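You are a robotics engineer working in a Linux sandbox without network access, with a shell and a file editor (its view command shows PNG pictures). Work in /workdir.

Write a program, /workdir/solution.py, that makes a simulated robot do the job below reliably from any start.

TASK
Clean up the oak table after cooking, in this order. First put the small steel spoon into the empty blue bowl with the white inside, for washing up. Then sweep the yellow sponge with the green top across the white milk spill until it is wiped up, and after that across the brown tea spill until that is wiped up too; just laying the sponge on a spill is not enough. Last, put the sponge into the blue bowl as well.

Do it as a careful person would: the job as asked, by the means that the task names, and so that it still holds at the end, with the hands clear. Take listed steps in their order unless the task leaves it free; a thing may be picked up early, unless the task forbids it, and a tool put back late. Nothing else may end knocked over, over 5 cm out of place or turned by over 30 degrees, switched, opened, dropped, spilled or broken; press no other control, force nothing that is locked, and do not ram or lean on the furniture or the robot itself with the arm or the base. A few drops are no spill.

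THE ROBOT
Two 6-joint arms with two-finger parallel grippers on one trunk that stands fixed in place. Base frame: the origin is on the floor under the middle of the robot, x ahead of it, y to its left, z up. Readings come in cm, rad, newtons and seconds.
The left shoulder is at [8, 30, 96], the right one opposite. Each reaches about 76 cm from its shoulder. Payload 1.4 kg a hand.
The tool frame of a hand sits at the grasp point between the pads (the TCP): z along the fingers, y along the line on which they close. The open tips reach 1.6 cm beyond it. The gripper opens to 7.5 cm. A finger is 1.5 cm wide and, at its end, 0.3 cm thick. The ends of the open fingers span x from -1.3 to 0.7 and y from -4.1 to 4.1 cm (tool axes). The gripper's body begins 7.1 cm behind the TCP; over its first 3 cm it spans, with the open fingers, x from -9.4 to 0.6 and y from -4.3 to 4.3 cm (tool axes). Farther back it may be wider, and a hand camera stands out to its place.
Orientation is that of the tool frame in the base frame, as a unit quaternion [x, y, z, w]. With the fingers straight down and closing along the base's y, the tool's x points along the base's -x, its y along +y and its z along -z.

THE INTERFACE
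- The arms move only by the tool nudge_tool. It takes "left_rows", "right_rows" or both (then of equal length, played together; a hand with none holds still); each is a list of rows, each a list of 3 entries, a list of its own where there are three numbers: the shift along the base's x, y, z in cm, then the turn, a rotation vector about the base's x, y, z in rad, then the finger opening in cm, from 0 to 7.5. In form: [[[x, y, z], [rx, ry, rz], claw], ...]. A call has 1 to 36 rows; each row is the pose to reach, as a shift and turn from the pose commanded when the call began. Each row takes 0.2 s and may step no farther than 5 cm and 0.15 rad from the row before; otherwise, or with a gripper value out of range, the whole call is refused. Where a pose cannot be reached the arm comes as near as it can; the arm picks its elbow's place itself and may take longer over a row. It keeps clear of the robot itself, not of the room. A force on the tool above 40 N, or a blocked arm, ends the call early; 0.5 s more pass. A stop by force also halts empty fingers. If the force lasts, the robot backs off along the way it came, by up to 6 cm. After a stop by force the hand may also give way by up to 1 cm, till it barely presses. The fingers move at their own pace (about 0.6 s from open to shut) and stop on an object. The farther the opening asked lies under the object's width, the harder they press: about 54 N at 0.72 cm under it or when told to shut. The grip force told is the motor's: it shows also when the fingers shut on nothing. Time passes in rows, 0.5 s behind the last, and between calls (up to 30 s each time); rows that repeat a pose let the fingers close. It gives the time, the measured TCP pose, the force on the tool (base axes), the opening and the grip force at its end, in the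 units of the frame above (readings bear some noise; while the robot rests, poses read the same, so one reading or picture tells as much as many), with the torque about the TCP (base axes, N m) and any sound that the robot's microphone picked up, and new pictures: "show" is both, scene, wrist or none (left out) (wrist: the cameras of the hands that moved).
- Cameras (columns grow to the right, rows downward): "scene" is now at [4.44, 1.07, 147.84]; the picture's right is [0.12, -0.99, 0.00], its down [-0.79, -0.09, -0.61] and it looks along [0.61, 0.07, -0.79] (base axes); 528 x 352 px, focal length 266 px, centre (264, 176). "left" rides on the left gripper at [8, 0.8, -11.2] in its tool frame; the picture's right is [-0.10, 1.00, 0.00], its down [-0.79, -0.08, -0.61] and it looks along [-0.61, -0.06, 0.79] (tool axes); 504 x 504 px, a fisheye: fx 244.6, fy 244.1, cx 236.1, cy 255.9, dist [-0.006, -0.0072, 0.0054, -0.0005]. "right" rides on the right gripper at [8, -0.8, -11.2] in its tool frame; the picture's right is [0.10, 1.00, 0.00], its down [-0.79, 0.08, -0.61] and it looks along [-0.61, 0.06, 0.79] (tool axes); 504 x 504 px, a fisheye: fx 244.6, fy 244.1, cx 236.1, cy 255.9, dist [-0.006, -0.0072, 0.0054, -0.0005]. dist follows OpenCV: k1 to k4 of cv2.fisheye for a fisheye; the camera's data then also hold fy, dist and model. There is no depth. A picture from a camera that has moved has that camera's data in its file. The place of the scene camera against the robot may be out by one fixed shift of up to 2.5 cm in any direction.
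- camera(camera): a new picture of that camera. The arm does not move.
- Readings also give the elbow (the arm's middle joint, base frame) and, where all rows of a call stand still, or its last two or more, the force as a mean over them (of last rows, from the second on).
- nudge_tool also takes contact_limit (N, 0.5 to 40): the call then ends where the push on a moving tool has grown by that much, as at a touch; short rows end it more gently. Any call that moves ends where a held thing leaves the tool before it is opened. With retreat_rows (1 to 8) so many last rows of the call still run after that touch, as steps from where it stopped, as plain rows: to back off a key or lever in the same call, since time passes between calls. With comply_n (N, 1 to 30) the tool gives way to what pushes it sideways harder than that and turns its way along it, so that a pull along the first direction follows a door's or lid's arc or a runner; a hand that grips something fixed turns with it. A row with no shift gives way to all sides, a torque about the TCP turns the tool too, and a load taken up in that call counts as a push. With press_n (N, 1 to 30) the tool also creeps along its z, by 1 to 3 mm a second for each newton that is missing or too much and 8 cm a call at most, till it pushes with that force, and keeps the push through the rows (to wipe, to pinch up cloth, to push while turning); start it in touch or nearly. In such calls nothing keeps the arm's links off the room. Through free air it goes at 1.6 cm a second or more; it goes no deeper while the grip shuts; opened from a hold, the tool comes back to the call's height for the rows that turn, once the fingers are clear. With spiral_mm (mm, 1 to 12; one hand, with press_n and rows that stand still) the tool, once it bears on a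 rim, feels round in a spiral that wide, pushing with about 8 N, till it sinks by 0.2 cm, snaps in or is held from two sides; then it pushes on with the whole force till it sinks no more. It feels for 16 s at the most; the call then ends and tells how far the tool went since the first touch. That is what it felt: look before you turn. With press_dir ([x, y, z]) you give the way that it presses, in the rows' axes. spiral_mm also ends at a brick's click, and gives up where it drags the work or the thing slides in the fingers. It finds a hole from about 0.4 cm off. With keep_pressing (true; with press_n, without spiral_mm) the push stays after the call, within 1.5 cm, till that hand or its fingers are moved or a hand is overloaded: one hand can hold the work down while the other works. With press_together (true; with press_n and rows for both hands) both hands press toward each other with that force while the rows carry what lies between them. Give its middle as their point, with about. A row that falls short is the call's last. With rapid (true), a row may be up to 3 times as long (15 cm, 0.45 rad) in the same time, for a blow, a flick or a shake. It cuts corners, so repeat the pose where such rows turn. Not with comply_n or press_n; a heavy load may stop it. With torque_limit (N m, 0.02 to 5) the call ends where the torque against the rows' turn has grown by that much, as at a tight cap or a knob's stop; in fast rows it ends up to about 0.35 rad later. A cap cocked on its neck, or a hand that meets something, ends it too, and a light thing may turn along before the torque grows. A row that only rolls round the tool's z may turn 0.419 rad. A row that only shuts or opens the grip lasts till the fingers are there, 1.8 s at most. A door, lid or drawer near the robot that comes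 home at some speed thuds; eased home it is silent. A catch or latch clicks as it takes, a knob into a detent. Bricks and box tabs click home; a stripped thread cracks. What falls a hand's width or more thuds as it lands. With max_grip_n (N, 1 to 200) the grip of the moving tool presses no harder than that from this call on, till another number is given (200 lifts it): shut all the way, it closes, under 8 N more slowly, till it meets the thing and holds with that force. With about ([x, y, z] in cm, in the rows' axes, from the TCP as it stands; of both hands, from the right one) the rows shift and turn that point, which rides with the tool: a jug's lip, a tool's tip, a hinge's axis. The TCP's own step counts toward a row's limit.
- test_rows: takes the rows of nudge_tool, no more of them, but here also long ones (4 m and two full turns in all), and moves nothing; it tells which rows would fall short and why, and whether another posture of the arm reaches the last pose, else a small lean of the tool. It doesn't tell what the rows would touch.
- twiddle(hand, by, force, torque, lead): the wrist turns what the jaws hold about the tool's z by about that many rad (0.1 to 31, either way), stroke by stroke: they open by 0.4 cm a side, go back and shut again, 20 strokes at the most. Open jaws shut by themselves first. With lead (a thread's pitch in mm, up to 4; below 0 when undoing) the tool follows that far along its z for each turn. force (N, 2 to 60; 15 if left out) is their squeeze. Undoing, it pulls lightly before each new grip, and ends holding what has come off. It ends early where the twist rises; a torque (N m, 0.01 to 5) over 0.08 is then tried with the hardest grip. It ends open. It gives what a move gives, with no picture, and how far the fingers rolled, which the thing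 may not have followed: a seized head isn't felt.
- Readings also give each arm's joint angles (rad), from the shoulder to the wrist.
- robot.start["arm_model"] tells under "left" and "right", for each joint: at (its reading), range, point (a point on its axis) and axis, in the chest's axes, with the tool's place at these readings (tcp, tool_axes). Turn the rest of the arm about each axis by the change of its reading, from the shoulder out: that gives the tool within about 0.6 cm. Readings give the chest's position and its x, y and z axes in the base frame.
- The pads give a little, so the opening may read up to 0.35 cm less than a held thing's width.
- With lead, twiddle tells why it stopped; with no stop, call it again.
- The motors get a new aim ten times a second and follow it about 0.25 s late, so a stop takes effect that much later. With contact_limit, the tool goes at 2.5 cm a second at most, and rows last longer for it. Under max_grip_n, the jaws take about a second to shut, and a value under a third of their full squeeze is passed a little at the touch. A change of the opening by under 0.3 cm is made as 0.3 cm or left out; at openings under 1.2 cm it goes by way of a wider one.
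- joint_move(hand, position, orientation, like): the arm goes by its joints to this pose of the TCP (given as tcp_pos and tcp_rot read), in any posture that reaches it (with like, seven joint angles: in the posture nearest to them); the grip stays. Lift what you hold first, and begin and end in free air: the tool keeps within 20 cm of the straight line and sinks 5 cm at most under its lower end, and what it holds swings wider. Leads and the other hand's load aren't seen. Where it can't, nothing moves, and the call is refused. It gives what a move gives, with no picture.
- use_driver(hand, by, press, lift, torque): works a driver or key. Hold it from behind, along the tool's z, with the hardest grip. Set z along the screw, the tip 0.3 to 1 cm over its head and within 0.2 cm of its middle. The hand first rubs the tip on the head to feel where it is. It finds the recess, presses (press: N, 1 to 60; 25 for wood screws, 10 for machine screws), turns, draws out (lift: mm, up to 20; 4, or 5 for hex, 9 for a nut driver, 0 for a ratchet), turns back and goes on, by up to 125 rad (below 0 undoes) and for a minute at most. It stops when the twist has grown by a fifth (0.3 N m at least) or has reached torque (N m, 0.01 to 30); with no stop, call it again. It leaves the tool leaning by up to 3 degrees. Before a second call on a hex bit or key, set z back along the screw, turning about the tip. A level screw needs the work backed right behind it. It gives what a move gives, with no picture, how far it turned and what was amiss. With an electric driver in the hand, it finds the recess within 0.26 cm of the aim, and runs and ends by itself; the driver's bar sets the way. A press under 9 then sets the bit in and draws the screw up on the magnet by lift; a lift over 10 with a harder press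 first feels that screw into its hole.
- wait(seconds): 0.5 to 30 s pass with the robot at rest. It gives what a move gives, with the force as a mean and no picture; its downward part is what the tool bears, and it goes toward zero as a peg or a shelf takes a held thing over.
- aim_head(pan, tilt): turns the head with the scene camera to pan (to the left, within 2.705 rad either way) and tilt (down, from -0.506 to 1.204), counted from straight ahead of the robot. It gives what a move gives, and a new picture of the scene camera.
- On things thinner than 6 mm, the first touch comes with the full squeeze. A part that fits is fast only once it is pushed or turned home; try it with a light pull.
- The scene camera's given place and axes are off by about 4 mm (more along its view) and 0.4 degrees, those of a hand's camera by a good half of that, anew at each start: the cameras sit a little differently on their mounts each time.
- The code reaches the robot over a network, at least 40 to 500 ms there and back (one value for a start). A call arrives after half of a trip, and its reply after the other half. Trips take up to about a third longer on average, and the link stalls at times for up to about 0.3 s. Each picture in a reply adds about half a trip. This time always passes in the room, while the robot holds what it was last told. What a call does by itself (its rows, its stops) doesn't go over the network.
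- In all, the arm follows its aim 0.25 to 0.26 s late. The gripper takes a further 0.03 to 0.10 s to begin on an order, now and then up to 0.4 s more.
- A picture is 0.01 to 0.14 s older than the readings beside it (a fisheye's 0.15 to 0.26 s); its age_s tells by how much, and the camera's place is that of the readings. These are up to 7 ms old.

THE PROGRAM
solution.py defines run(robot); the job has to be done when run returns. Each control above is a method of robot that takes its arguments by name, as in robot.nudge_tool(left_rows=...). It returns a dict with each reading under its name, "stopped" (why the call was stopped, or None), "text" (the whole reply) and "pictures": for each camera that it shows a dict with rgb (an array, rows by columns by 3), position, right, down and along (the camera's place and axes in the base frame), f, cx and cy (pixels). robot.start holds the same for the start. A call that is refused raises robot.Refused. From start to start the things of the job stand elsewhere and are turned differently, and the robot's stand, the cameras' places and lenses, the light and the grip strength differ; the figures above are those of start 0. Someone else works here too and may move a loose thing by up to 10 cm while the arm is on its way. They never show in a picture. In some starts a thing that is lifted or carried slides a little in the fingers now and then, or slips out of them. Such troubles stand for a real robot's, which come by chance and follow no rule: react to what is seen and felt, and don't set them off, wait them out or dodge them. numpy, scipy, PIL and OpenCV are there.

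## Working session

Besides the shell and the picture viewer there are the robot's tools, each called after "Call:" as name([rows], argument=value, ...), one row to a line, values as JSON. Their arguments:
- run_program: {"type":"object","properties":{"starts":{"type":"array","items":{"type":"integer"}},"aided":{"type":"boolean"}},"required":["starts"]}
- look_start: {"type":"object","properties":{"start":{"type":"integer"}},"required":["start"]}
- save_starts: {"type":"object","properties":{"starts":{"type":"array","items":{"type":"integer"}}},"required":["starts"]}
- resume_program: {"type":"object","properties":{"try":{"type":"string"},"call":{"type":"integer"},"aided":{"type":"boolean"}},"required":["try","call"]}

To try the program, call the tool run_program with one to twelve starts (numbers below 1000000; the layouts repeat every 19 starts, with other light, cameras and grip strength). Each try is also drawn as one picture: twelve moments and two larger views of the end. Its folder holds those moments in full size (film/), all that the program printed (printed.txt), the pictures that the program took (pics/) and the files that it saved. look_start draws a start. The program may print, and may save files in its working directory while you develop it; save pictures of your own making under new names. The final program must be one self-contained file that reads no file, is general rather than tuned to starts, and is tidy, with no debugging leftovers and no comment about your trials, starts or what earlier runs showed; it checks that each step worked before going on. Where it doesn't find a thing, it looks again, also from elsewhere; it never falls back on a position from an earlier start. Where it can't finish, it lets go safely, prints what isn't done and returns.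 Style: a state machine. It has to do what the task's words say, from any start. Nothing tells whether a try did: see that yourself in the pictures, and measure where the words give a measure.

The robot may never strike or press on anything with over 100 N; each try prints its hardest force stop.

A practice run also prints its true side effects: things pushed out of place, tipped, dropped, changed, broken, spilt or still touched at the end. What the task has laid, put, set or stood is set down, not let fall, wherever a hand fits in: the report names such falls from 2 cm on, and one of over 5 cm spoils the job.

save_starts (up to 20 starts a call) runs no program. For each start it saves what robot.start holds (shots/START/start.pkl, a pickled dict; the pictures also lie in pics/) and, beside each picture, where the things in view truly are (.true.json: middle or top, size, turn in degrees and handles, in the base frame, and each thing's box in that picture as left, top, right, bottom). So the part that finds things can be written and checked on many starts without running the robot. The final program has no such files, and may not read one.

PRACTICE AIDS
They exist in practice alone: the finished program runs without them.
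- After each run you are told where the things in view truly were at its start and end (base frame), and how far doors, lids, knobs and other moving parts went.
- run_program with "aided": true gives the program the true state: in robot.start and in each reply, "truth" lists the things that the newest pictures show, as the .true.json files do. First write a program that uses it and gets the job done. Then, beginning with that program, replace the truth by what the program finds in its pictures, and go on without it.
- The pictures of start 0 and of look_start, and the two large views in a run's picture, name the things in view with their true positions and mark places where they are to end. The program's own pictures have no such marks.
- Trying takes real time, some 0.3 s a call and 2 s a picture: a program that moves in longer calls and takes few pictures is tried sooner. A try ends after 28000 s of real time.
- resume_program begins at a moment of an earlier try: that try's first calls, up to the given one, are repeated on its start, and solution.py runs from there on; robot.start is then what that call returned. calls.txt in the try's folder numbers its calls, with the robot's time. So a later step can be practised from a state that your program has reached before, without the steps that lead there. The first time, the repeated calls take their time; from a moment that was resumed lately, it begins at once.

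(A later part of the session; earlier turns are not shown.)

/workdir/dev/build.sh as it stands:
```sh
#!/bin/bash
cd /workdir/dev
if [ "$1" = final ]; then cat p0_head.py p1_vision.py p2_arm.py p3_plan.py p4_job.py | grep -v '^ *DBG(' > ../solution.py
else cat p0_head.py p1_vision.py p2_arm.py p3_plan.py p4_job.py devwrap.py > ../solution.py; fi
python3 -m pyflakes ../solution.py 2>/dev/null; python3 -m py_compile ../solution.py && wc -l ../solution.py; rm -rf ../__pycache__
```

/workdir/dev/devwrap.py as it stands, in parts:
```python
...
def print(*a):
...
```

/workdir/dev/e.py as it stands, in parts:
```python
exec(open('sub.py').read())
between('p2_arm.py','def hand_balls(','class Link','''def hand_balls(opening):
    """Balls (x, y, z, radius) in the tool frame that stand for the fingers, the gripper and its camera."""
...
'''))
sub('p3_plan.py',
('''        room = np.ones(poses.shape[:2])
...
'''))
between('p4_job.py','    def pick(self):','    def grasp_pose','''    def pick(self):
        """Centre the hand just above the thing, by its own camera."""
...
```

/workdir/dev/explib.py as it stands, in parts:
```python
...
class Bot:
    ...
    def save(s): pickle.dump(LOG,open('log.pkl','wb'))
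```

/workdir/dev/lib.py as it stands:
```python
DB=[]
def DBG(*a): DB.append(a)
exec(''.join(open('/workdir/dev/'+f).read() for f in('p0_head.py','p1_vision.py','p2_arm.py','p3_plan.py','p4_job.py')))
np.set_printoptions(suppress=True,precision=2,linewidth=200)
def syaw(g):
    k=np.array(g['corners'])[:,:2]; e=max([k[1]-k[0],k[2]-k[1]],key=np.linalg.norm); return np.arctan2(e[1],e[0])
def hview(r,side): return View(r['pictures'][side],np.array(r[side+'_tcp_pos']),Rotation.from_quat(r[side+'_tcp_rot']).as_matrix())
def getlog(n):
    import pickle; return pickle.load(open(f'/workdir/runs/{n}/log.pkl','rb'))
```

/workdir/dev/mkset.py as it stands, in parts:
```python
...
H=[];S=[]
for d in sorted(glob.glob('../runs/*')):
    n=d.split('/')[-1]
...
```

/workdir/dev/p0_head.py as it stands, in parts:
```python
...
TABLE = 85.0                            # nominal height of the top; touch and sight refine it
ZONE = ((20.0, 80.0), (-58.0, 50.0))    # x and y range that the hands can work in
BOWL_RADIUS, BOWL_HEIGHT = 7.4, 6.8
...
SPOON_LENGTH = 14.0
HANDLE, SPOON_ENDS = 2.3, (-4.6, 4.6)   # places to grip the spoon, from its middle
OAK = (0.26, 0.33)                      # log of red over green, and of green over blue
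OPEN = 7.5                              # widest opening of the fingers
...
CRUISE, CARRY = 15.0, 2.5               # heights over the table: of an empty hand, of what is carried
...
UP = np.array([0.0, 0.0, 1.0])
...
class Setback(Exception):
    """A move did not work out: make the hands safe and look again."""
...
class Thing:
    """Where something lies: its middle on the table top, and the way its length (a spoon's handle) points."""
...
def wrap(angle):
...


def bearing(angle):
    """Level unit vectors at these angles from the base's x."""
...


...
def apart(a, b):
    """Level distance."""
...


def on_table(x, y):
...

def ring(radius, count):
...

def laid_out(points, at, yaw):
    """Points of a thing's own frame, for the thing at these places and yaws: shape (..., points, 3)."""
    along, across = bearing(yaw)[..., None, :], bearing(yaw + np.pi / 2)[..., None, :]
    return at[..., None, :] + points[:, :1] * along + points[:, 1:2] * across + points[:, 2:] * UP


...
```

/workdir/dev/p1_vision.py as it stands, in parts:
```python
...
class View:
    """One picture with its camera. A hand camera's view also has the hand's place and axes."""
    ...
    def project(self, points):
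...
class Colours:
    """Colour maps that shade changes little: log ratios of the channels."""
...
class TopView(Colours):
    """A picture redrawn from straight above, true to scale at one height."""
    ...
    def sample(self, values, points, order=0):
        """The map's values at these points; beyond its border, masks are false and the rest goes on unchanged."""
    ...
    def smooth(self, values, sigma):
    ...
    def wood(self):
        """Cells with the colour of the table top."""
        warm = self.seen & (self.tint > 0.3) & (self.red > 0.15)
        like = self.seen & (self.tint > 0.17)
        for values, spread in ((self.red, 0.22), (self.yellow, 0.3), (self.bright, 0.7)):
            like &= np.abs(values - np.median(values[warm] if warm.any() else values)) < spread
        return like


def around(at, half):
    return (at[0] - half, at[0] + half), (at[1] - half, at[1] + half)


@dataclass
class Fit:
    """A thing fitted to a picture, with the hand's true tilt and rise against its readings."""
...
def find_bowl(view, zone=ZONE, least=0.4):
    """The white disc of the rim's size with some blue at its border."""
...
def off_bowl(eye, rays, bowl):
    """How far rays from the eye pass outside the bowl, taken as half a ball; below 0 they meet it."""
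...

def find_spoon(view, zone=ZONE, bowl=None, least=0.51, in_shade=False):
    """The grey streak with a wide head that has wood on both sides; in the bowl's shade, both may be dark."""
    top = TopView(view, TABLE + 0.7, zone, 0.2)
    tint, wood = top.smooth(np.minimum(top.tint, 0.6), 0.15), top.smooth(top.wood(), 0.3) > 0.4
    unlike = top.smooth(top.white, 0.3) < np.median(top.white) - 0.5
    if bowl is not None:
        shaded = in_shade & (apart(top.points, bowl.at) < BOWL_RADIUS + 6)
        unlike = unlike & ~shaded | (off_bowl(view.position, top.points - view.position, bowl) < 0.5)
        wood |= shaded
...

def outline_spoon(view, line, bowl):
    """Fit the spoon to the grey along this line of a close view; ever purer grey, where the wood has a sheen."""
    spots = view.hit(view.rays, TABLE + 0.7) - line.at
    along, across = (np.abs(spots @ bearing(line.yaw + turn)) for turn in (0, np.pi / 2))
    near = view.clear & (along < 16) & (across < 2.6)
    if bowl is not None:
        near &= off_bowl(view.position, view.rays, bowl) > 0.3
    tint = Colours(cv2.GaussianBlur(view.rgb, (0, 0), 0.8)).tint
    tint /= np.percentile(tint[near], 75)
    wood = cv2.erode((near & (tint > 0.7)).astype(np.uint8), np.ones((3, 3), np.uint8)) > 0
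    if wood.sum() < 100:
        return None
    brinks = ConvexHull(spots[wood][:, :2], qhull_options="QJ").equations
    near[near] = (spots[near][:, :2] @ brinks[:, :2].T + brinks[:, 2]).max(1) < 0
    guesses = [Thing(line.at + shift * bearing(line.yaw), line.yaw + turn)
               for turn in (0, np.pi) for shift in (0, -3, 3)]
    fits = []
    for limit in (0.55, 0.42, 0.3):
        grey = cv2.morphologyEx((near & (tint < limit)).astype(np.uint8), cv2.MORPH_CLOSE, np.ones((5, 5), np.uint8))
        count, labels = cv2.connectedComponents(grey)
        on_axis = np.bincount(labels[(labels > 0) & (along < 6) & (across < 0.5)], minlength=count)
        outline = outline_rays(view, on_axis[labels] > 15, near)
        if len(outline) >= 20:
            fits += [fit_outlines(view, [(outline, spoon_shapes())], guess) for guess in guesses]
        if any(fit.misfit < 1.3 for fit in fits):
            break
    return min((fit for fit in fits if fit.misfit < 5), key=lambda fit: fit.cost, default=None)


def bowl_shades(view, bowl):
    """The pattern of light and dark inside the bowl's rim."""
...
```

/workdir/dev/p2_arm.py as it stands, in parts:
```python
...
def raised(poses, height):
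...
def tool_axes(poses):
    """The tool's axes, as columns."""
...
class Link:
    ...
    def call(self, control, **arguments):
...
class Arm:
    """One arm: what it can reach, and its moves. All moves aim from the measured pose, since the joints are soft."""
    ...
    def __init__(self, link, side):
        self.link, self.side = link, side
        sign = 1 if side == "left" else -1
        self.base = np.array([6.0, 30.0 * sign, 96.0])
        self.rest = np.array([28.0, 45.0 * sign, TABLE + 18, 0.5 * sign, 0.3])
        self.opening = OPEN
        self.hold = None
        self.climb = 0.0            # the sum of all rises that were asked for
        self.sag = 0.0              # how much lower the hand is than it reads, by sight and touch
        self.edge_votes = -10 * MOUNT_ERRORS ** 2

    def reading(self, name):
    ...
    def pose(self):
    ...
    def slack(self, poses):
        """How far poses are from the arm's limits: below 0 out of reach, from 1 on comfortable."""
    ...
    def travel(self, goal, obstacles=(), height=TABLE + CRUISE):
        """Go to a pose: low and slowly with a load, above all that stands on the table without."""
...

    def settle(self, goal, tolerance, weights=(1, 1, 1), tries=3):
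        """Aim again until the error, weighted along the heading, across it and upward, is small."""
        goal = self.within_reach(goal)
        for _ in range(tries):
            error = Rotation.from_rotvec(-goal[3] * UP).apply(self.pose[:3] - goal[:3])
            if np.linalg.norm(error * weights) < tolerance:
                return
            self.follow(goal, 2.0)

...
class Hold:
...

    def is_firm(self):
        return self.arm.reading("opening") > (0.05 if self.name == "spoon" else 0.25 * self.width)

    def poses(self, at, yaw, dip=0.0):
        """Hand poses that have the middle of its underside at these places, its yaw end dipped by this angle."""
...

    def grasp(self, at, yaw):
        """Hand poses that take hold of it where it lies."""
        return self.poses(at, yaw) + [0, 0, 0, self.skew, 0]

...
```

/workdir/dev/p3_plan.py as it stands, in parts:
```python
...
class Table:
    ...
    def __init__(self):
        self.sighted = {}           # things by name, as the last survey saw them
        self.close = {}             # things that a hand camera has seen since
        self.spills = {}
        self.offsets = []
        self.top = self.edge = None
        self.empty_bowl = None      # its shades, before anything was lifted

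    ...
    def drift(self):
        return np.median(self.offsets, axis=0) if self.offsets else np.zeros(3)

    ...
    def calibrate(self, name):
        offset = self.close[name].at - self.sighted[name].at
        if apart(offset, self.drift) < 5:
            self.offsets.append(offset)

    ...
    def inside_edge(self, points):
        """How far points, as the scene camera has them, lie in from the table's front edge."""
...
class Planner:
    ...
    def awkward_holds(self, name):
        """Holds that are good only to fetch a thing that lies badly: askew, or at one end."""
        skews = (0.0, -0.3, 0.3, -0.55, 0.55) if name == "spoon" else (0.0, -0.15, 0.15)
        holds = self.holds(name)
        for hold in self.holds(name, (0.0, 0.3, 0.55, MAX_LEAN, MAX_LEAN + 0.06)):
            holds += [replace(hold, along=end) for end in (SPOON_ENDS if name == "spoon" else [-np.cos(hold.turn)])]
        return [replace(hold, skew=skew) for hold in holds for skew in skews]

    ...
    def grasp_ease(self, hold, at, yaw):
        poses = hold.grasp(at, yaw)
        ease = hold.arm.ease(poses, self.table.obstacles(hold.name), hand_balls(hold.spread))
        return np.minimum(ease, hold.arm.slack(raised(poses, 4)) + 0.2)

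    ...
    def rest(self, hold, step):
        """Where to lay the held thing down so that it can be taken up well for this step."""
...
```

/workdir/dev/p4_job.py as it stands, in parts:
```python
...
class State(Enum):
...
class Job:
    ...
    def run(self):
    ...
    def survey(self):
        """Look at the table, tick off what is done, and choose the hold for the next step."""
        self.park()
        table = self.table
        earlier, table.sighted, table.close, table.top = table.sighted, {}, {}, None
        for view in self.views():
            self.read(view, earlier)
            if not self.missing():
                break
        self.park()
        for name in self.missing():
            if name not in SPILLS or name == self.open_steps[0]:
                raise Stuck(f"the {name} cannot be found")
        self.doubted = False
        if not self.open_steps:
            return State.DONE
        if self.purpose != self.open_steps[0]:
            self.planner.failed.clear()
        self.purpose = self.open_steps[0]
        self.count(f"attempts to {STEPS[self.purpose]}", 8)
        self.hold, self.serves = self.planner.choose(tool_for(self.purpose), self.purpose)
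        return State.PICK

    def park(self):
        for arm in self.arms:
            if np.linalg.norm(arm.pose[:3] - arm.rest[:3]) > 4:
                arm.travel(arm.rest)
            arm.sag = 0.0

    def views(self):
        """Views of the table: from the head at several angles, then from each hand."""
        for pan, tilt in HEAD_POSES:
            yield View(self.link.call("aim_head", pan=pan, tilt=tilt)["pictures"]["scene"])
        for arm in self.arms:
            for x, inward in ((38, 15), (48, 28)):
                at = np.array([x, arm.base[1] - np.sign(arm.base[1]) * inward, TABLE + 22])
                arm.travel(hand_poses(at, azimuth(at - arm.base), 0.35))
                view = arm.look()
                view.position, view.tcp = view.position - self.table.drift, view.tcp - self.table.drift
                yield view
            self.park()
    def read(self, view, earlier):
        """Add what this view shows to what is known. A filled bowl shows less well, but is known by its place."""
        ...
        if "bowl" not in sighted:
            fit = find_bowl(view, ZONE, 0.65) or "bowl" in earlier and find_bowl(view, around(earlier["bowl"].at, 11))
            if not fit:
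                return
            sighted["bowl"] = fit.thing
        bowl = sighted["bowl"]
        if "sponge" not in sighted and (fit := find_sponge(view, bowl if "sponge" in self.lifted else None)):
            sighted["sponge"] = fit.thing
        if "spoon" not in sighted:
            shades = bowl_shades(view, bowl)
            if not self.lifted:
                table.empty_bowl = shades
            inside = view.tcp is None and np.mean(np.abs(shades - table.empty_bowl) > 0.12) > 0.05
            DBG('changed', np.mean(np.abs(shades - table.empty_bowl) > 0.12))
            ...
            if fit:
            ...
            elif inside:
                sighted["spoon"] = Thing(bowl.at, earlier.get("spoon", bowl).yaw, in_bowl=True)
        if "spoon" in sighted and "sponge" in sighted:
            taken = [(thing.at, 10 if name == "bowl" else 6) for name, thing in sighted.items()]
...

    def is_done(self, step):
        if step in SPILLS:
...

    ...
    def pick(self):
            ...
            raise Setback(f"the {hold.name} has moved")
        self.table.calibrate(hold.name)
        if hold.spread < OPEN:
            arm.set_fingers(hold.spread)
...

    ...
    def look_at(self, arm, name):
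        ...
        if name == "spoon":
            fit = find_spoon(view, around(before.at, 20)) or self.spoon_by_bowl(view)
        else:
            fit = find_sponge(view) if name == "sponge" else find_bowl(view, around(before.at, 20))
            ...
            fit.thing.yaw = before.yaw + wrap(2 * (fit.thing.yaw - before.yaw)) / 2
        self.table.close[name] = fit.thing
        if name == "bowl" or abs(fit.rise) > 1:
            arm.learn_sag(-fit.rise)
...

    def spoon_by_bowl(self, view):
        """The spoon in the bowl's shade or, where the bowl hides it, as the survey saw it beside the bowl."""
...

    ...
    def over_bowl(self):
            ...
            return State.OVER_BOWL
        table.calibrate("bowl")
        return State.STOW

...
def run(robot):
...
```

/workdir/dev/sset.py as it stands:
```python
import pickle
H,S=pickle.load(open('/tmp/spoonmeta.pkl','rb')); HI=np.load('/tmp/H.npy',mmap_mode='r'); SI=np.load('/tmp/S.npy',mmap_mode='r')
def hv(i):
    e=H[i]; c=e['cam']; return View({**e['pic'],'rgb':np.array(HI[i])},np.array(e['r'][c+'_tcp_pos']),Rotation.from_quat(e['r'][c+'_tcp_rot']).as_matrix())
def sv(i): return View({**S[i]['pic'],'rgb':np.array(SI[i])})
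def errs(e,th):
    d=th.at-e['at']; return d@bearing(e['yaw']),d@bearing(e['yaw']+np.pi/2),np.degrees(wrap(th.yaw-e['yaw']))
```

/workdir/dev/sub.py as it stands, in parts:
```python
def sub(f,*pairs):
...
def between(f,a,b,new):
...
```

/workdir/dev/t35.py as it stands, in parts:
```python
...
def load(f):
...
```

```bash
cd /workdir/dev; export OMP_NUM_THREADS=1 OPENBLAS_NUM_THREADS=1; cat > h2.py <<'EOF'
def strip(first, last, count, *sides):
    return np.array([[x, y, 0] for y in sides for x in np.linspace(first, last, count)])

def best_pose(rate, centres, yaws):
    def best_of(centres, yaws, order):
        scores = np.array([rate(centres, yaw, order) for yaw in yaws])
        turn, place = np.unravel_index(scores.argmax(), scores.shape)
        return Thing(centres[place], yaws[turn]), scores[turn, place]
    spoon, _ = best_of(centres, yaws, 0)
    nudges = strip(-1.2, 1.2, 25, *np.linspace(-0.5, 0.5, 11))
    return best_of(laid_out(nudges, spoon.at, spoon.yaw), spoon.yaw + np.radians(np.arange(-5, 6)), 1)

def grainy(view):
    g = cv2.GaussianBlur(Colours(view.rgb).white.astype(np.float32), (0, 0), 0.8)
    return cv2.GaussianBlur(np.sqrt(np.maximum(cv2.cornerMinEigenVal(g, 5, 3), 0)), (0, 0), 1.5)

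def find_handle(view, zone, bowl, yaws, spread=None, G=None):
    top = TopView(view, TABLE + 0.5, zone, 0.2)
    tint, shade = top.smooth(np.minimum(top.tint, 0.6), 0.15), top.smooth(top.white, 0.15)
    if bowl is not None:
        tint[off_bowl(view.position, top.points - view.position, bowl) < 0.5] = 0.6
    plain = np.where(top.smooth(top.white, 0.3) < np.median(top.white) - 0.5, 0.6, tint)
    wood = top.smooth(top.wood(), 0.3) > 0.4
    if G:
        u, v = np.moveaxis(view.project(top.points + 0.5 * UP).astype(np.float32), -1, 0)
        salt = cv2.remap(grainy(view), u, v, cv2.INTER_LINEAR) > G
        plain[salt] = 0.6; wood |= salt
    def rate(centres, yaw, order):
        def at(values, points):
            return top.sample(values, laid_out(points, centres, yaw), order if values.dtype != bool else 0)
        left, handle, right = (strip(0.5, 6.5, 13, side) for side in (-1.5, 0, 1.5))
        body, flanks = at(plain, handle), np.array([at(plain, left), at(plain, right)])
        edges = np.tanh((flanks.min(0) - body) / 0.25).mean(1)
        end = np.tanh((at(plain, strip(7.8, 8.4, 2, 0)).mean(1) - body[:, -3:].mean(1)) / 0.25)
        head = np.tanh((np.median(flanks.max(0), 1)[:, None] - at(tint, strip(-6, -3.5, 3, -0.9, 0, 0.9))) / 0.25).mean(1)
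        bare = np.minimum(at(wood, left).mean(1), at(wood, right).mean(1)) + at(wood, ring(5.0, 12) - [4.75, 0, 0]).mean(1)
        rough = np.abs(np.diff(at(shade, handle))).mean(1)
        return 0.3 * (edges + head) + 0.1 * end + 0.15 * bare - rough - 0.5 * body.mean(1)
    greyer = top.smooth(tint, 2.5) - tint > 0.02
    if spread: greyer &= apart(top.points, top.points.mean((0,1))) < spread
    centres = top.points[::2, ::2][greyer[::2, ::2]]
    if not len(centres): return Thing(top.points[0,0]),0
    return best_pose(rate, centres, yaws)
EOF
cat > t78.py <<'EOF'
from lib import *
import sys,time
exec(open('sset.py').read()); exec(open('h2.py').read())
from multiprocessing import Pool
cv2.setNumThreads(1)
def one(i):
    e=H[i]; v=hv(i); rng=np.random.default_rng(i); at=e['at']+rng.normal(0,.8,3)*[1,1,0]; yaw=e['yaw']+rng.normal(0,.07); out=[]
    for G in eval(sys.argv[2]):
      for turn in(0,np.pi):
        th,sc=find_handle(v,around(at,18),None,yaw+turn+np.radians(np.arange(-25,26,5)),5.5,G)
        g=th.at+2.3*bearing(th.yaw)-e['at']-2.3*bearing(e['yaw'])
        out.append((sc,g@bearing(e['yaw']),g@bearing(e['yaw']+np.pi/2),np.degrees(wrap(th.yaw-e['yaw']))))
    return i,np.array(out)
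if __name__=='__main__':
    ids=[i for i,e in enumerate(H) if (e['run']>='047' and (i%2==0 or e['run']>'050') or i%6==0) and apart(e['at'],e['bowl'])>10.5]
    pickle.dump(Pool(2).map(one,ids,8),open(sys.argv[1],'wb'))
EOF
cat > t79.py <<'EOF'
import pickle,sys,numpy as np
np.set_printoptions(suppress=True,precision=2,linewidth=200)
H,S=pickle.load(open('/tmp/spoonmeta.pkl','rb')); R=pickle.load(open(sys.argv[1],'rb')); A=np.array([r[1] for r in R]); ids=np.array([r[0] for r in R])
for k in range(0,A.shape[1],2):
    a,f=A[:,k],A[:,k+1]; bad=(np.abs(a[:,2])>2.2)|(np.abs(a[:,3])>14)
    print('n',len(a),'score pct',np.percentile(a[:,0],[1,3,10,50]),'bad',bad.sum(),'margin',np.percentile(a[:,0]-f[:,0],[0,1,3,10,50]),'along',np.percentile(np.abs(a[:,1]),[50,90,97]),'lat',np.percentile(np.abs(a[:,2]),[50,90,97]))
    if len(sys.argv)>2 and int(sys.argv[2])==k//2:
        for j in np.where(bad|(a[:,0]<0.55)|(f[:,0]>a[:,0]))[0]: print(ids[j],H[ids[j]]['run'],a[j],f[j,0].round(2))
EOF
time python3 t78.py /tmp/rh2.pkl "(None,0.012,0.02)"; python3 t79.py /tmp/rh2.pkl 0
```

```text
n 750 score pct [0.46 0.55 0.64 0.79] bad 10 margin [-0.14 -0.02  0.05  0.12  0.27] along [0.76 2.29 3.19] lat [0.44 1.19 1.7 ]
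42 010_start52 [ 0.08 -2.63  5.74 10.77] 0.11
126 019_start74 [0.66 4.96 3.77 7.56] 0.29
174 024_start62 [  0.13  -5.99  -1.97 -18.93] 0.27
434 049_start100 [ 0.64 -0.23  1.17  0.99] 0.68
440 049_start100 [0.63 0.   1.19 0.31] 0.69
442 049_start100 [ 0.6  -0.04  0.25 -3.4 ] 0.65
540 049_start232 [ 0.71 -1.98 -0.08 -2.6 ] 0.72
604 049_start91 [ 0.9  -2.66  2.64 -1.98] 0.62
608 049_start91 [ 0.89 -2.81  2.59  3.07] 0.65
633 050_start209 [ 0.49 -2.2  -0.99  0.34] 0.3
647 050_start209 [ 0.29  0.2  -0.33 -4.97] 0.22
649 050_start209 [ 0.55 -0.45 -0.73  1.38] 0.48
653 050_start210 [ 0.8  -1.07  6.8  11.69] 0.22
657 050_start210 [ 0.64  4.35 -2.39 14.86] 0.55
764 050_start215 [  0.76  -2.44   0.56 -14.84] 0.65
777 050_start216 [ 0.53 -3.04  0.24 -1.35] 0.59
783 050_start216 [ 0.52 -2.76  0.22  1.45] 0.62
785 050_start216 [ 0.59 -2.7   0.35 -2.47] 0.61
871 050_start221 [ 0.55  2.32 -2.08 -2.03] 0.36
926 051_start223 [ 0.52 -0.36 -0.38  3.39] 0.44
929 051_start223 [ 0.51 -0.57 -0.2   6.68] 0.35
951 052_start209 [ 0.43 -2.36  0.4  -6.04] 0.37
953 052_start209 [ 0.49 -3.57  0.28 -6.63] 0.39
956 052_start209 [0.39 0.4  1.07 4.6 ] 0.3
958 052_start209 [ 0.5  -0.7   0.31 -3.72] 0.36
959 052_start209 [0.38 1.01 1.28 2.48] 0.43
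960 052_start209 [ 0.34  0.51  1.07 -1.78] 0.23
961 052_start209 [ 0.39 -0.79  0.56 -3.56] 0.37
1009 052_start214 [ 0.52  0.22 -0.37  4.71] 0.44
1029 052_start215 [ 0.53 -0.41  0.31  0.7 ] 0.39
1030 052_start215 [ 0.5  -0.77  0.62 -1.66] 0.38
1031 052_start215 [ 0.51  0.04 -1.17 -1.8 ] 0.41
1032 052_start215 [ 0.5  -0.57 -0.92 -9.88] 0.45
1089 052_start220 [ 0.55  0.54 -1.3  -2.55] 0.52
1174 052_start227 [0.83 1.5  3.18 0.43] 0.48
1192 052_start227 [0.78 1.4  2.27 4.64] 0.44
n 750 score pct [0.31 0.36 0.47 0.78] bad 58 margin [-0.17 -0.08 -0.    0.07  0.18] along [0.93 2.77 4.36] lat [0.48 1.53 3.55]
n 750 score pct [0.39 0.49 0.59 0.83] bad 33 margin [-0.12 -0.04  0.    0.07  0.18] along [0.98 2.63 3.74] lat [0.47 1.25 2.12]
real	3m32.572s
user	6m46.132s
sys	0m10.884s
```

```bash
cd /workdir/dev; cat > t80.py <<'EOF'
import pickle,numpy as np
np.set_printoptions(suppress=True,precision=2,linewidth=200)
H,S=pickle.load(open('/tmp/spoonmeta.pkl','rb')); R=pickle.load(open('/tmp/base_h.pkl','rb'))
for name,sel in(('clean',lambda e:e['run']<'047'),('salt',lambda e:e['run']>='050')):
    A=np.array([(r[0],r[1],*r[2]) for r in R if r[2] is not None and sel(H[r[0]]) and np.linalg.norm(H[r[0]]['at']-H[r[0]]['bowl'])>10.5])
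    bad=(np.abs(A[:,2])>2.5)|(np.abs(A[:,3])>2)|(np.abs(A[:,4])>13)|(A[:,5]>0.2)
    print(name)
    for lo,hi in((-1,0),(0,1),(1,1.3),(1.3,1.6),(1.6,2),(2,3),(3,5)):
        m=(A[:,7]>lo)&(A[:,7]<=hi); print('  misfit',lo,hi,m.sum(),'bad',(m&bad).sum(),'along rms',np.sqrt((A[m,2]**2).mean()).round(2) if m.any() else '')
    print(A[bad&(A[:,7]<1.6)])
EOF
python3 t80.py
```

```text
clean
  misfit -1 0 3 bad 0 along rms 0.44
  misfit 0 1 260 bad 12 along rms 1.02
  misfit 1 1.3 70 bad 2 along rms 0.85
  misfit 1.3 1.6 3 bad 0 along rms 0.37
  misfit 1.6 2 1 bad 0 along rms 0.12
  misfit 2 3 2 bad 1 along rms 3.2
  misfit 3 5 2 bad 0 along rms 0.36
[[ 47.     0.6   -2.63  -0.23   2.49   0.09  -0.18   0.67]
 [ 50.     0.66  -2.72  -0.2    2.69   0.09  -0.27   0.57]
 [ 53.     0.66  -2.65  -0.16   2.6    0.09  -0.33   0.53]
 [ 56.     0.66  -2.64  -0.15   2.74   0.09  -0.28   0.62]
 [ 59.     0.64  -2.68  -0.16   2.46   0.09  -0.28   0.71]
 [ 62.     0.64  -2.67  -0.17   2.57   0.09  -0.25   0.59]
 [ 65.     0.61  -2.6   -0.19   2.56   0.09  -0.23   0.54]
 [ 68.     0.65  -2.64  -0.24   2.65   0.09  -0.2    0.6 ]
 [ 83.     0.78  -3.98   1.7   -5.06   0.08  -0.15   1.3 ]
 [122.     0.58   1.67  -1.27 -45.24   0.12   0.02   0.76]
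 [126.     0.53   4.3    2.93  -1.89   0.05   0.34   0.75]
 [201.     0.58  -2.7   -0.14   2.53   0.09   0.14   0.68]
 [266.     0.88  -4.5    1.64  -2.65   0.05  -0.38   1.18]
 [363.     0.53  -2.7   -0.61   2.15   0.1    0.44   0.58]]
salt
  misfit -1 0 17 bad 3 along rms 2.02
  misfit 0 1 114 bad 3 along rms 2.97
  misfit 1 1.3 78 bad 4 along rms 0.92
  misfit 1.3 1.6 41 bad 6 along rms 1.54
  misfit 1.6 2 29 bad 4 along rms 1.79
  misfit 2 3 58 bad 16 along rms 2.56
  misfit 3 5 67 bad 17 along rms 1.95
[[ 657.      0.7     3.56   -3.89   -1.35    0.07   -0.03    1.41]
 [ 665.      0.71    4.71   -1.31    1.      0.      0.      0.  ]
 [ 670.      0.77    3.68   -1.41    3.      0.      0.      0.  ]
 [ 715.      0.62   -2.55   -0.82    2.89    0.09    0.64    1.14]
 [ 716.      0.6     3.14   -0.4    -2.63    0.16   -0.37    1.14]
 [ 717.      0.64    2.86   -0.44   -2.93    0.15   -0.38    1.44]
 [ 718.      0.63    2.65   -0.47   -2.71    0.13   -0.58    1.51]
 [ 821.      0.58    7.39    9.77   40.58    0.15    0.5     0.65]
 [ 863.      0.54    2.9    -0.77    0.32    0.07    0.09    1.49]
 [ 872.      0.55    8.16   16.54  116.88    0.01    0.03    0.32]
 [ 943.      0.76    1.53   -2.11    4.43    0.      0.      0.  ]
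 [ 965.      0.55    2.63    0.28   -3.41    0.2    -1.07    1.1 ]
 [1032.      0.64   -4.03   -1.02   -0.77    0.17    1.13    1.6 ]
 [1033.      0.6    -3.49   -1.26   -0.5     0.17    0.97    1.53]
 [1105.      0.54  -28.88    2.21   16.94    0.09    0.05    0.6 ]
 [1174.      0.86    1.32    2.84   -3.64    0.06   -0.45    1.25]]
```

```bash
cd /workdir/dev; export OMP_NUM_THREADS=1 OPENBLAS_NUM_THREADS=1; cp p1_vision.py /tmp/p1_v3.py; cat sub.py; python3 - <<'EOF'
exec(open('sub.py').read())
sub('p0_head.py',('''def laid_out(points, at, yaw):''','''def strip(first, last, count, *sides):
    """Points along a thing's length, in rows this far to its side."""
    return np.array([[x, y, 0] for y in sides for x in np.linspace(first, last, count)])


def laid_out(points, at, yaw):'''))
between('p1_vision.py','def find_spoon(','def outline_spoon(','''def best_streak(top, tint, rate):
    """The place and yaw that rate best among the greyer cells, with that rating."""
    def best_of(centres, yaws, order):
        scores = np.array([rate(centres, yaw, order) for yaw in yaws])
        turn, place = np.unravel_index(scores.argmax(), scores.shape)
        return Thing(centres[place], yaws[turn]), scores[turn, place]

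    greyer = top.smooth(tint, 1.2) - tint > 0.04
    centres = top.points[::2, ::2][greyer[::2, ::2]]
    if not len(centres):
        return None, 0.0
    rough, _ = best_of(centres, np.radians(np.arange(0, 360, 5)), 0)
    nudges = strip(-1.2, 1.2, 25, *np.linspace(-0.5, 0.5, 11))
    return best_of(laid_out(nudges, rough.at, rough.yaw), rough.yaw + np.radians(np.arange(-5, 6)), 1)


def find_spoon(view, zone=ZONE, bowl=None, least=0.51, in_shade=False):
    """The grey streak with a wide head that has wood on both sides; in the bowl's shade, both may be dark."""
    top = TopView(view, TABLE + 0.7, zone, 0.2)
    tint, wood, unlike = top.streaks()
    if bowl is not None:
        shaded = in_shade & (apart(top.points, bowl.at) < BOWL_RADIUS + 6)
        unlike = unlike & ~shaded | (off_bowl(view.position, top.points - view.position, bowl) < 0.5)
        wood |= shaded
    tint[unlike] = 0.6
    stations = np.linspace(0.5 - SPOON_LENGTH / 2, SPOON_LENGTH / 2 - 0.5, 14)
    head = (stations > -6.2) & (stations < -3)
    body, flank = np.where(head, 0.9, 0.1), np.where(stations < -2, 2.7, 1.5)
    probes = np.stack([np.stack([stations, side, 0 * side], -1)
                       for side in (-flank, -body, 0 * body, body, flank)]).reshape(-1, 3)

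    def rate(centres, yaw, order):
        points = laid_out(probes, centres, yaw).reshape(len(centres), 5, -1, 3)
        values = top.sample(tint, points, order)
        contrast = np.minimum(values[:, 0], values[:, 4]) - values[:, 1:4].mean(1)
        free = top.sample(wood, points[:, ::4]).mean(2).min(1)
        return np.tanh(contrast / 0.25).mean(1) * np.minimum(free / 0.6, 1) ** 2

    spoon, score = best_streak(top, tint, rate)
    DBG('spoon score', score)
    if score < least:
        return None
    if view.tcp is None:
        return Fit(spoon)
    return outline_spoon(view, spoon, bowl) or (Fit(spoon) if score > 0.7 else None)


def find_handle(view, zone, bowl=None, expected=None):
    """The spoon by its smooth handle, since spilt salt may surround its head. Where it is expected, less will do."""
    top = TopView(view, TABLE + 0.5, zone, 0.2)
    (tint, wood, dark), shade = top.streaks(), top.smooth(top.white, 0.15)
    if bowl is not None:
        tint[off_bowl(view.position, top.points - view.position, bowl) < 0.5] = 0.6
    lit = np.where(dark, 0.6, tint)
    left, handle, right = (strip(0.5, 6.5, 13, side) for side in (-1.5, 0, 1.5))
    beyond, head, halo = strip(7.8, 8.4, 2, 0), strip(-6, -3.5, 3, -0.9, 0, 0.9), ring(5.0, 12) - [4.75, 0, 0]

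    def rate(centres, yaw, order):
        def at(values, points):
            return top.sample(values, laid_out(points, centres, yaw), order)

        body, flanks = at(lit, handle), np.array([at(lit, left), at(lit, right)])
        contrasts = (flanks.min(0) - body, np.median(flanks.max(0), 1, keepdims=True) - at(tint, head),
                     at(lit, beyond) - body[:, -2:])
        score = [0.3, 0.3, 0.1] @ np.array([np.tanh(contrast / 0.25).mean(1) for contrast in contrasts])
        score += 0.15 * (np.minimum(at(wood, left).mean(1), at(wood, right).mean(1)) + at(wood, halo).mean(1))
        score -= np.abs(np.diff(at(shade, handle))).mean(1) + 0.5 * body.mean(1)
        if expected is not None:
            for off in (wrap(yaw - expected.yaw) / 0.7, apart(centres, expected.at) / 8):
                score += 0.15 * np.maximum(1 - off ** 2, 0)
        return score

    spoon, score = best_streak(top, tint, rate)
    DBG('handle score', score)
    return Fit(spoon) if score > 0.65 else None


''')
sub('p1_vision.py',('''        return like


def around''','''        return like

    def streaks(self):
        """Maps to find grey streaks in: the tint, where there is wood, and where it is dark."""
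        return (self.smooth(np.minimum(self.tint, 0.6), 0.15), self.smooth(self.wood(), 0.3) > 0.4,
                self.smooth(self.white, 0.3) < np.median(self.white) - 0.5)


def around'''))
EOF
grep -n "def outline_spoon" p1_vision.py
cat > t81.py <<'EOF'
from lib import *
import sys,time
exec(open('sset.py').read())
from multiprocessing import Pool
cv2.setNumThreads(1)
def one(i):
    e=H[i]; v=hv(i); rng=np.random.default_rng(i); at=e['at']+rng.normal(0,.8,3)*[1,1,0]; yaw=e['yaw']+rng.normal(0,.07); out=[]
    for turn in(0,np.pi):
        DB.clear(); f=find_handle(v,around(at,18),None,Thing(at,yaw+turn))
        if f is None: out.append((DB[-1][1],99,99,99)); continue
        th=f.thing; g=th.at+2.3*bearing(th.yaw)-e['at']-2.3*bearing(e['yaw'])
        out.append((DB[-1][1],g@bearing(e['yaw']),g@bearing(e['yaw']+np.pi/2),np.degrees(wrap(th.yaw-e['yaw']))))
    return i,np.array(out)
if __name__=='__main__':
    ids=[i for i,e in enumerate(H) if (e['run']>='047' and (i%2==0 or e['run']>'050') or i%6==0) and apart(e['at'],e['bowl'])>10.5]
    R=Pool(2).map(one,ids,8); pickle.dump(R,open('/tmp/rh3.pkl','wb')); A=np.array([r[1] for r in R])
    for k in(0,1):
        a=A[:,k]; none=a[:,1]==99; bad=~none&((np.abs(a[:,2])>2.2)|(np.abs(a[:,3])>14)|(np.abs(a[:,1])>4.5)); print(len(a),'none',none.sum(),'bad',bad.sum(),np.percentile(a[:,0],[1,3,10,50]))
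        if k==0:
            for j in np.where(none|bad)[0]: print(ids[j],H[ids[j]]['run'],a[j])
EOF
time python3 t81.py
```

```text
def sub(f,*pairs):
    s=open(f).read()
    for a,b in pairs:
        assert s.count(a)==1,(f,s.count(a),a); s=s.replace(a,b)
    open(f,'w').write(s)
def between(f,a,b,new):
    s=open(f).read(); i=s.index(a); j=s.index(b,i); open(f,'w').write(s[:i]+new+s[j:])
355:def outline_spoon(view, line, bowl):
750 none 5 bad 7 [0.72 0.82 0.92 1.08]
42 010_start52 [ 0.57 99.   99.   99.  ]
126 019_start74 [0.86 5.1  3.75 6.29]
174 024_start62 [ 0.52 99.   99.   99.  ]
604 049_start91 [ 1.13 -2.58  2.57 -0.09]
608 049_start91 [ 1.17 -2.55  2.51 -0.09]
647 050_start209 [ 0.62 99.   99.   99.  ]
653 050_start210 [ 1.01 -1.09  6.7  10.13]
657 050_start210 [ 0.82  4.12 -2.46  8.64]
959 052_start209 [ 0.64 99.   99.   99.  ]
960 052_start209 [ 0.63 99.   99.   99.  ]
1174 052_start227 [1.07 1.41 3.11 1.31]
1192 052_start227 [1.05 1.51 2.28 0.04]
750 none 13 bad 73 [0.63 0.69 0.79 0.93]
real	4m55.023s
user	9m31.408s
sys	0m10.107s
```

```bash
cd /workdir/dev; export OMP_NUM_THREADS=1 OPENBLAS_NUM_THREADS=1; cat > t82.py <<'EOF'
# negatives: scene views with the spoon in the bowl
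from lib import *
import glob,os,pickle
from multiprocessing import Pool
cv2.setNumThreads(1)
def one(d):
    n=d.split('/')[-1]
    try: L=getlog(n)
    except Exception: return []
    tags=[t for t,_ in L]
    if 'wipe' not in tags: return []
    k=tags.index('wipe'); out=[]
    ids=[i for i in range(k,len(L)) if tags[i]=='survey' and 'scene' in (L[i][1].get('pictures') or {})]
    for i in ids[:1]+ids[-1:]:
        v=View(L[i][1]['pictures']['scene']); b=find_bowl(v,ZONE,0.4)
        if not b: continue
        DB.clear(); f=find_handle(v,ZONE,b.thing); out.append((n,i,float(DB[-1][1]),None if f is None else f.thing))
    return out
if __name__=='__main__':
    ds=[d for d in sorted(glob.glob('../runs/*')) if os.path.exists(d+'/log.pkl') and d.split('/')[-1]>'018']
    R=sum(Pool(2).map(one,ds,1),[]); print(len(R),np.percentile([r[2] for r in R],[50,90,97,100]))
    for r in sorted(R,key=lambda r:-r[2])[:8]: print(r)
EOF
time timeout 570 python3 t82.py
```

```text
150 [0.56 0.62 0.66 0.77]
('024_start60', 63, 0.7660548567771911, Thing(at=array([ 47.07, -24.53,  85.  ]), yaw=np.float64(5.829399701661061), on_side=False, in_bowl=False))
('033_start83', 143, 0.6811770245432853, Thing(at=array([ 19.2, -32.6,  85. ]), yaw=np.float64(3.2114058236695664), on_side=False, in_bowl=False))
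('031_start83', 159, 0.6766042739152908, Thing(at=array([ 19.2, -32.6,  85. ]), yaw=np.float64(3.2114058236695664), on_side=False, in_bowl=False))
('033_start83', 69, 0.6697078078985214, Thing(at=array([ 19.2, -32.7,  85. ]), yaw=np.float64(3.193952531149623), on_side=False, in_bowl=False))
('031_start83', 85, 0.6612449437379837, Thing(at=array([ 19.2, -32.6,  85. ]), yaw=np.float64(3.2114058236695664), on_side=False, in_bowl=False))
('037_start229', 180, 0.6512631583958864, Thing(at=array([ 18.8, -35.9,  85. ]), yaw=np.float64(3.141592653589793), on_side=False, in_bowl=False))
('037_start229', 106, 0.6500386089086532, Thing(at=array([ 18.8, -35.9,  85. ]), yaw=np.float64(3.141592653589793), on_side=False, in_bowl=False))
('024_start60', 183, 0.6423412909874548, None)
real	1m54.809s
user	3m37.800s
sys	0m5.385s
```

```bash
cd /workdir/dev; cat > t83.py <<'EOF'
from lib import *
from PIL import Image
ims=[]
for n,c,at,yaw in(('024_start60',63,(47.07,-24.53),5.83),('033_start83',143,(19.2,-32.6),3.21),('037_start229',180,(18.8,-35.9),3.14)):
    p=getlog(n)[c][1]['pictures']['scene']; v=View(p); im=p['rgb'].copy()
    q=v.project(np.array([on_table(*at)+k*bearing(yaw) for k in(-7,7)])).astype(int); cv2.circle(im,tuple(q[0]),5,(255,0,0),1); cv2.drawMarker(im,tuple(q[1]),(255,0,0),0,8); ims.append(im)
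Image.fromarray(np.hstack(ims)).save('/tmp/a.png')
EOF
python3 t83.py
```

```text
(no output)
```

View /tmp/a.png

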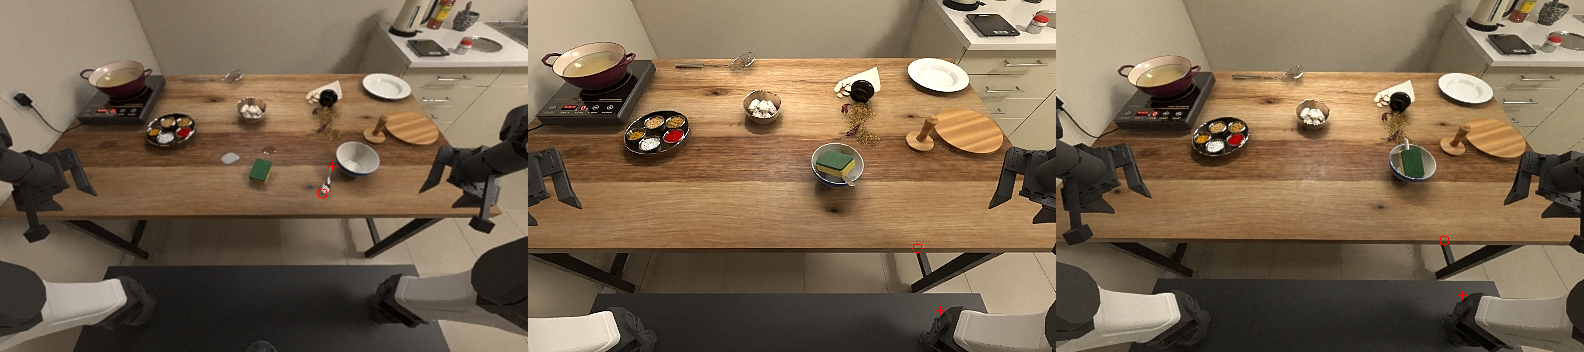

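```bash
cd /workdir/dev; python3 - <<'EOF'
exec(open('sub.py').read())
sub('p1_vision.py',('def find_handle(view, zone, bowl=None, expected=None):','def find_handle(view, zone, bowl=None, least=0.65, expected=None):'),
('return Fit(spoon) if score > 0.65 else None','return Fit(spoon) if score > least else None'))
sub('p0_head.py',('HANDLE, SPOON_ENDS = 2.3, (-4.6, 4.6)   # places to grip the spoon, from its middle','HANDLE = 2.3                            # where the spoon is gripped, from its middle\nOTHER_GRIPS = (0.3, -4.6, 4.6)          # and where else it can be: at the neck, the head and the end'))
sub('p3_plan.py',('self.offsets = []','self.offsets = {}           # by the place that was sighted'),
('np.median(self.offsets, axis=0) if','np.median(list(self.offsets.values()), axis=0) if'),
('self.offsets.append(offset)','self.offsets[tuple(self.sighted[name].at)] = offset'),
('''            holds += [replace(hold, along=end) for end in (SPOON_ENDS if name == "spoon" else [-np.cos(hold.turn)])]''',
'''            holds += [replace(hold, along=end) for end in (OTHER_GRIPS if name == "spoon" else [-np.cos(hold.turn)])]'''),
('''        return np.minimum(ease, hold.arm.slack(raised(poses, 4)) + 0.2)''',
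'''        footing = np.maximum(self.table.inside_edge(poses[..., :3] - self.table.drift) - 0.5, 0)
        return np.min([ease, hold.arm.slack(raised(poses, 4)) + 0.2, footing], axis=0)'''))
between('p4_job.py','''        if "spoon" not in sighted:
            shades''','''        if "spoon" in sighted and "sponge" in sighted:''','''        if "spoon" not in sighted and (spoon := self.sight_spoon(view, bowl, earlier.get("spoon", bowl).yaw)):
            sighted["spoon"] = spoon
''')
sub('p4_job.py',('''    def is_done(self, step):''','''    def sight_spoon(self, view, bowl, yaw):
        """The spoon on the table or else, if the bowl no longer looks empty, in that with the given yaw."""
        table, shades = self.table, bowl_shades(view, bowl)
        if not self.lifted:
            table.empty_bowl = shades
        else:
            filled = view.tcp is None and np.mean(np.abs(shades - table.empty_bowl) > 0.12) > 0.05
            DBG('changed', np.mean(np.abs(shades - table.empty_bowl) > 0.12))
            fit = find_handle(view, ZONE, bowl, 0.7 if filled else 0.65)
            if fit and table.inside_edge(fit.thing.at) > -1:
                return fit.thing
            if filled:
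                return Thing(bowl.at, yaw, in_bowl=True)
        fit = find_spoon(view, ZONE, bowl, 0.63)
        if fit is None or apart(fit.thing.at, bowl.at) < BOWL_RADIUS + 6:
            fit = find_spoon(view, around(bowl.at, 22), bowl, 0.6, in_shade=True) or fit
        return fit and fit.thing

    def is_done(self, step):'''),
('''        self.table.calibrate(hold.name)
        if hold.spread''','''        if hold.spread'''),
('''            fit = find_spoon(view, around(before.at, 20)) or self.spoon_by_bowl(view)
''','''            fit = self.spoon_in_salt(view) or find_spoon(view, around(before.at, 20)) or self.spoon_by_bowl(view)
'''),
('''        self.table.close[name] = fit.thing
''','''        if name == "spoon" and np.cos(fit.thing.yaw - before.yaw) < 0:
            self.hold.reverse()
        self.table.close[name] = fit.thing
        self.table.calibrate(name)
'''),
('''        table.calibrate("bowl")
''',''),
('''    def spoon_by_bowl(self, view):''','''    def spoon_in_salt(self, view):
        """A spoon that was lifted before, by its handle. That tells its line well, but less where along it it lies."""
        sighted = self.table.sighted["spoon"]
        expected = replace(sighted, at=sighted.at + self.table.drift)
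        fit = find_handle(view, around(expected.at, 18), expected=expected) if self.lifted else None
        if fit:
            way = bearing(fit.thing.yaw)
            short = (expected.at - fit.thing.at) @ way
            fit.thing.at = fit.thing.at + (0.5 * short * way if abs(short) < 5 else 0)
        return fit

    def spoon_by_bowl(self, view):'''))
sub('p2_arm.py',('''    def is_firm(self):''','''    def reverse(self):
        """Keep the hand's heading for a thing that turns out to lie the other way round."""
        self.turn = (self.turn + np.pi) % (2 * np.pi)

    def is_firm(self):'''),
('''    def grasp(self, at, yaw):
        """Hand poses that have the tips beside''','''    def reverse(self):
        super().reverse()
        self.pull = -self.pull

    def grasp(self, at, yaw):
        """Hand poses that have the tips beside'''))
EOF
grep -n "calibrate\|offsets" p*.py devwrap.py x*.py | cut -c1-160; grep -n "joint_move" -r . --include=*.py | head -3
```

```text
p1_vision.py:432:    def against_wood(centres, offsets):
p1_vision.py:433:        return [top.sample(tone, centres + offsets) - np.median(top.sample(tone, centres + border), -1, keepdims=True)
p1_vision.py:436:    def likeness(centres, offsets):
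p1_vision.py:438:        redder, yellower, brighter = against_wood(centres, offsets)
p1_vision.py:442:        brown = np.clip((top.sample(top.red, centres + offsets) - OAK[0]) / 0.08, 0, 1)
p1_vision.py:461:    offsets = top.points[apart(top.points, centre) < 4.2] - centre
p1_vision.py:462:    cells = centre + offsets[np.maximum(*likeness(centre, offsets)) > 0.3]
p3_plan.py:12:        self.offsets = {}           # by the place that was sighted
p3_plan.py:18:        return np.median(list(self.offsets.values()), axis=0) if self.offsets else np.zeros(3)
p3_plan.py:25:    def calibrate(self, name):
p3_plan.py:28:            self.offsets[tuple(self.sighted[name].at)] = offset
p4_job.py:202:        self.table.calibrate(name)
x1.py:33:            t.calibrate=lambda name: None
x2.py:12:        t.close={}; t.offsets=[]; t.sighted={k:true_thing(k) for k in TN}
```

```bash
cd /workdir/dev; export OMP_NUM_THREADS=1 OPENBLAS_NUM_THREADS=1; cat > t84.py <<'EOF'
from lib import *
import sys,time
exec(open('sset.py').read())
from multiprocessing import Pool
cv2.setNumThreads(1)
def one(i):
    e=H[i]; v=hv(i); rng=np.random.default_rng(i); at=e['at']+rng.normal(0,.8,3)*[1,1,0]; yaw=e['yaw']+rng.normal(0,.07); out=[]
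    for b in(None,Thing(e['bowl']+at-e['at'])):
        DB.clear(); f=find_handle(v,around(at,18),b,expected=Thing(at,yaw))
        if f is None: out+=[DB[-1][1],99,99,99]; continue
        th=f.thing; g=th.at+2.3*bearing(th.yaw)-e['at']-2.3*bearing(e['yaw'])
        out+=[DB[-1][1],g@bearing(e['yaw']),g@bearing(e['yaw']+np.pi/2),np.degrees(wrap(th.yaw-e['yaw']))]
    return i,e['run'],round(float(apart(e['at'],e['bowl'])),1),round(float(off_bowl(v.position,e['at']+3*bearing(e['yaw'])-v.position,Thing(e['bowl']))),1),np.array(out).round(1)
if __name__=='__main__':
    ids=[i for i,e in enumerate(H) if apart(e['at'],e['bowl'])<=12.5]
    for r in Pool(2).map(one,ids[::2],4): print(*r)
EOF
time python3 t84.py
```

```text
258 037_start207 9.2 4.1 [0.8 1.3 1.5 3.1 0.8 1.3 1.5 3.1]
306 039_start207 7.5 -0.7 [ 0.5 99.  99.  99.   0.5 99.  99.  99. ]
308 039_start207 7.5 -0.7 [ 0.5 99.  99.  99.   0.5 99.  99.  99. ]
310 039_start207 7.5 -0.7 [ 0.4 99.  99.  99.   0.5 99.  99.  99. ]
312 039_start207 7.5 -0.6 [ 0.5 99.  99.  99.   0.7 -4.3  0.5 11.2]
314 040_start207 7.5 -0.6 [ 0.5 99.  99.  99.   0.5 99.  99.  99. ]
316 040_start207 7.5 -1.8 [ 0.6 99.  99.  99.   0.6 99.  99.  99. ]
318 041_start207 7.5 -1.1 [ 0.6 99.  99.  99.   0.6 99.  99.  99. ]
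320 041_start207 7.2 -1.8 [   0.5   99.    99.    99.     0.7   -8.     3.2 -147. ]
322 042_start207 7.5 -0.6 [ 0.5 99.  99.  99.   0.5 99.  99.  99. ]
324 042_start207 7.5 -2.2 [ 0.6 99.  99.  99.   0.5 99.  99.  99. ]
326 042_start207 6.0 -1.5 [ 0.5 99.  99.  99.   0.7 -2.6  1.9  4.9]
328 042_start207 9.9 5.5 [ 1.1  0.5 -1.   3.8  1.1  0.5 -1.   3.8]
330 042_start207 9.9 1.2 [ 1.   0.2  0.4  0.8  1.1  0.1  0.2 -0.2]
334 043_start207 7.5 3.9 [ 0.8  1.8 -1.6 14.2  0.8  2.1 -1.4  6.2]
336 043_start207 7.5 3.9 [ 1.   1.7 -1.3  7.2  1.   1.7 -1.3  7.2]
338 043_start207 7.5 3.7 [ 1.   1.3 -0.3  2.2  1.   1.3 -0.3  2.2]
340 043_start207 8.4 0.0 [ 0.7  0.5  0.6  4.6  0.5 99.  99.  99. ]
real	0m10.450s
user	0m18.150s
sys	0m0.390s
```

```bash
cd /workdir/dev; python3 - <<'EOF'
exec(open('sub.py').read())
sub('p2_arm.py',('''        self.opening = OPEN
        self.hold = None
''','''        self.posture = self.reading("joint angles").tolist()
        self.opening = OPEN
        self.hold = None
'''),
('''    def settle(self, goal,''','''    def park(self):
        """Go to the resting place; by the joints if, high over the table, the way ends at one of their limits."""
        def away():
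            return np.linalg.norm(self.pose[:3] - self.rest[:3]) > 4

        try:
            if away():
                self.travel(self.rest)
        except Setback:
            if self.link.readings["stopped"] or self.pose[2] < TABLE + CRUISE - 3:
                raise
        if away() and self.pose[2] > TABLE + CRUISE - 3:
            self.link.call("joint_move", hand=self.side, position=self.rest[:3].tolist(), like=self.posture,
                           orientation=Rotation.from_matrix(tool_axes(self.rest)).as_quat().tolist())
        self.sag = 0.0

    def settle(self, goal,'''))
sub('p4_job.py',('''            if np.linalg.norm(arm.pose[:3] - arm.rest[:3]) > 4:
                arm.travel(arm.rest)
            arm.sag = 0.0
''','''            arm.park()
'''),
('''        sighted = self.table.sighted["spoon"]
        expected = replace(sighted, at=sighted.at + self.table.drift)
''','''        table = self.table
        expected = Thing(table.sighted["spoon"].at + table.drift, table.place("spoon").yaw)
'''))
EOF
./build.sh; grep -n "c6[345] " ../runs/052_start224/dev.txt | head -3; sed -n 62,68p ../runs/052_start224/calls.txt | cut -c1-150
```

```text
1585 ../solution.py
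66:    c63 t124.2 r n5 d[0 0 0] -> [41.45 -9.78 93.48] h-250 l28 F[2.8, 1.5, 0.1] j1.33 op4.52 g0.1  
67:    c64 t126.2 r n7 d[0. 0. 6.] -> [ 43.17  -9.08 100.18] h-250 l28 F[-5.3, -2.3, -3.2] j1.10 op4.52 g0.1  
68:    c65 t127.0 r n21 d[  0.6 -10.6   0.9] -> [ 44.03  -8.68 100.03] h-250 l28 F[-7.7, -1.6, -6.9] j1.06 op4.52 g0.0  ['right hand out of reach, approached as far as the arm can']
62 122.5 s nudge_tool
63 124.2 s nudge_tool
64 126.2 s nudge_tool
65 127.0 s nudge_tool
66 127.9 s nudge_tool
```

```bash
cd /workdir/dev; cat mkexp.sh; cat > x3.py <<'EOF'


# test harness: let go of the spoon once in its first carry; stop once it is in the bowl
_play=Arm.play; DROP={'left':1}
def play(self,rows,**o):
    if DROP['left'] and self.hold is not None and self.hold.name=='spoon' and NOW[0] in('over_bowl','set_down') and len(rows)>=7 and not o:
        DROP['left']-=1; k=DROP['rng'].integers(1,len(rows)-3)
        rows=[[r[0],r[1],3.0 if k<=i<k+2 else r[2]] for i,r in enumerate(rows)]; rows=rows+[rows[-1]]*min(3,36-len(rows))
        print('  DROP at row',k,'of',len(rows))
        self.link.call("nudge_tool", **{f"{self.side}_rows": rows})
        self.climb += rows[-1][0][2]; self.hold=None
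        raise Setback('the spoon was dropped by the harness')
    return _play(self,rows,**o)
Arm.play=play
_survey=Job.survey
def survey(self):
    s=_survey(self)
    return State.DONE if self.open_steps[:1]!=['spoon'] and not FULL else s
Job.survey=survey
FULL=False
def _run(robot):
    DROP['rng']=np.random.default_rng(int(abs(robot.start['right_tcp_pos'][0]+robot.start['left_tcp_pos'][1])*1000))
    Job(robot).run()
EOF
./mkexp.sh x3.py
```

```text
#!/bin/bash
# build an experiment: parts + dev wrapper + the given file (which redefines _run)
cd /workdir/dev; cat p0_head.py p1_vision.py p2_arm.py p3_plan.py p4_job.py devwrap.py $1 > ../solution.py
```

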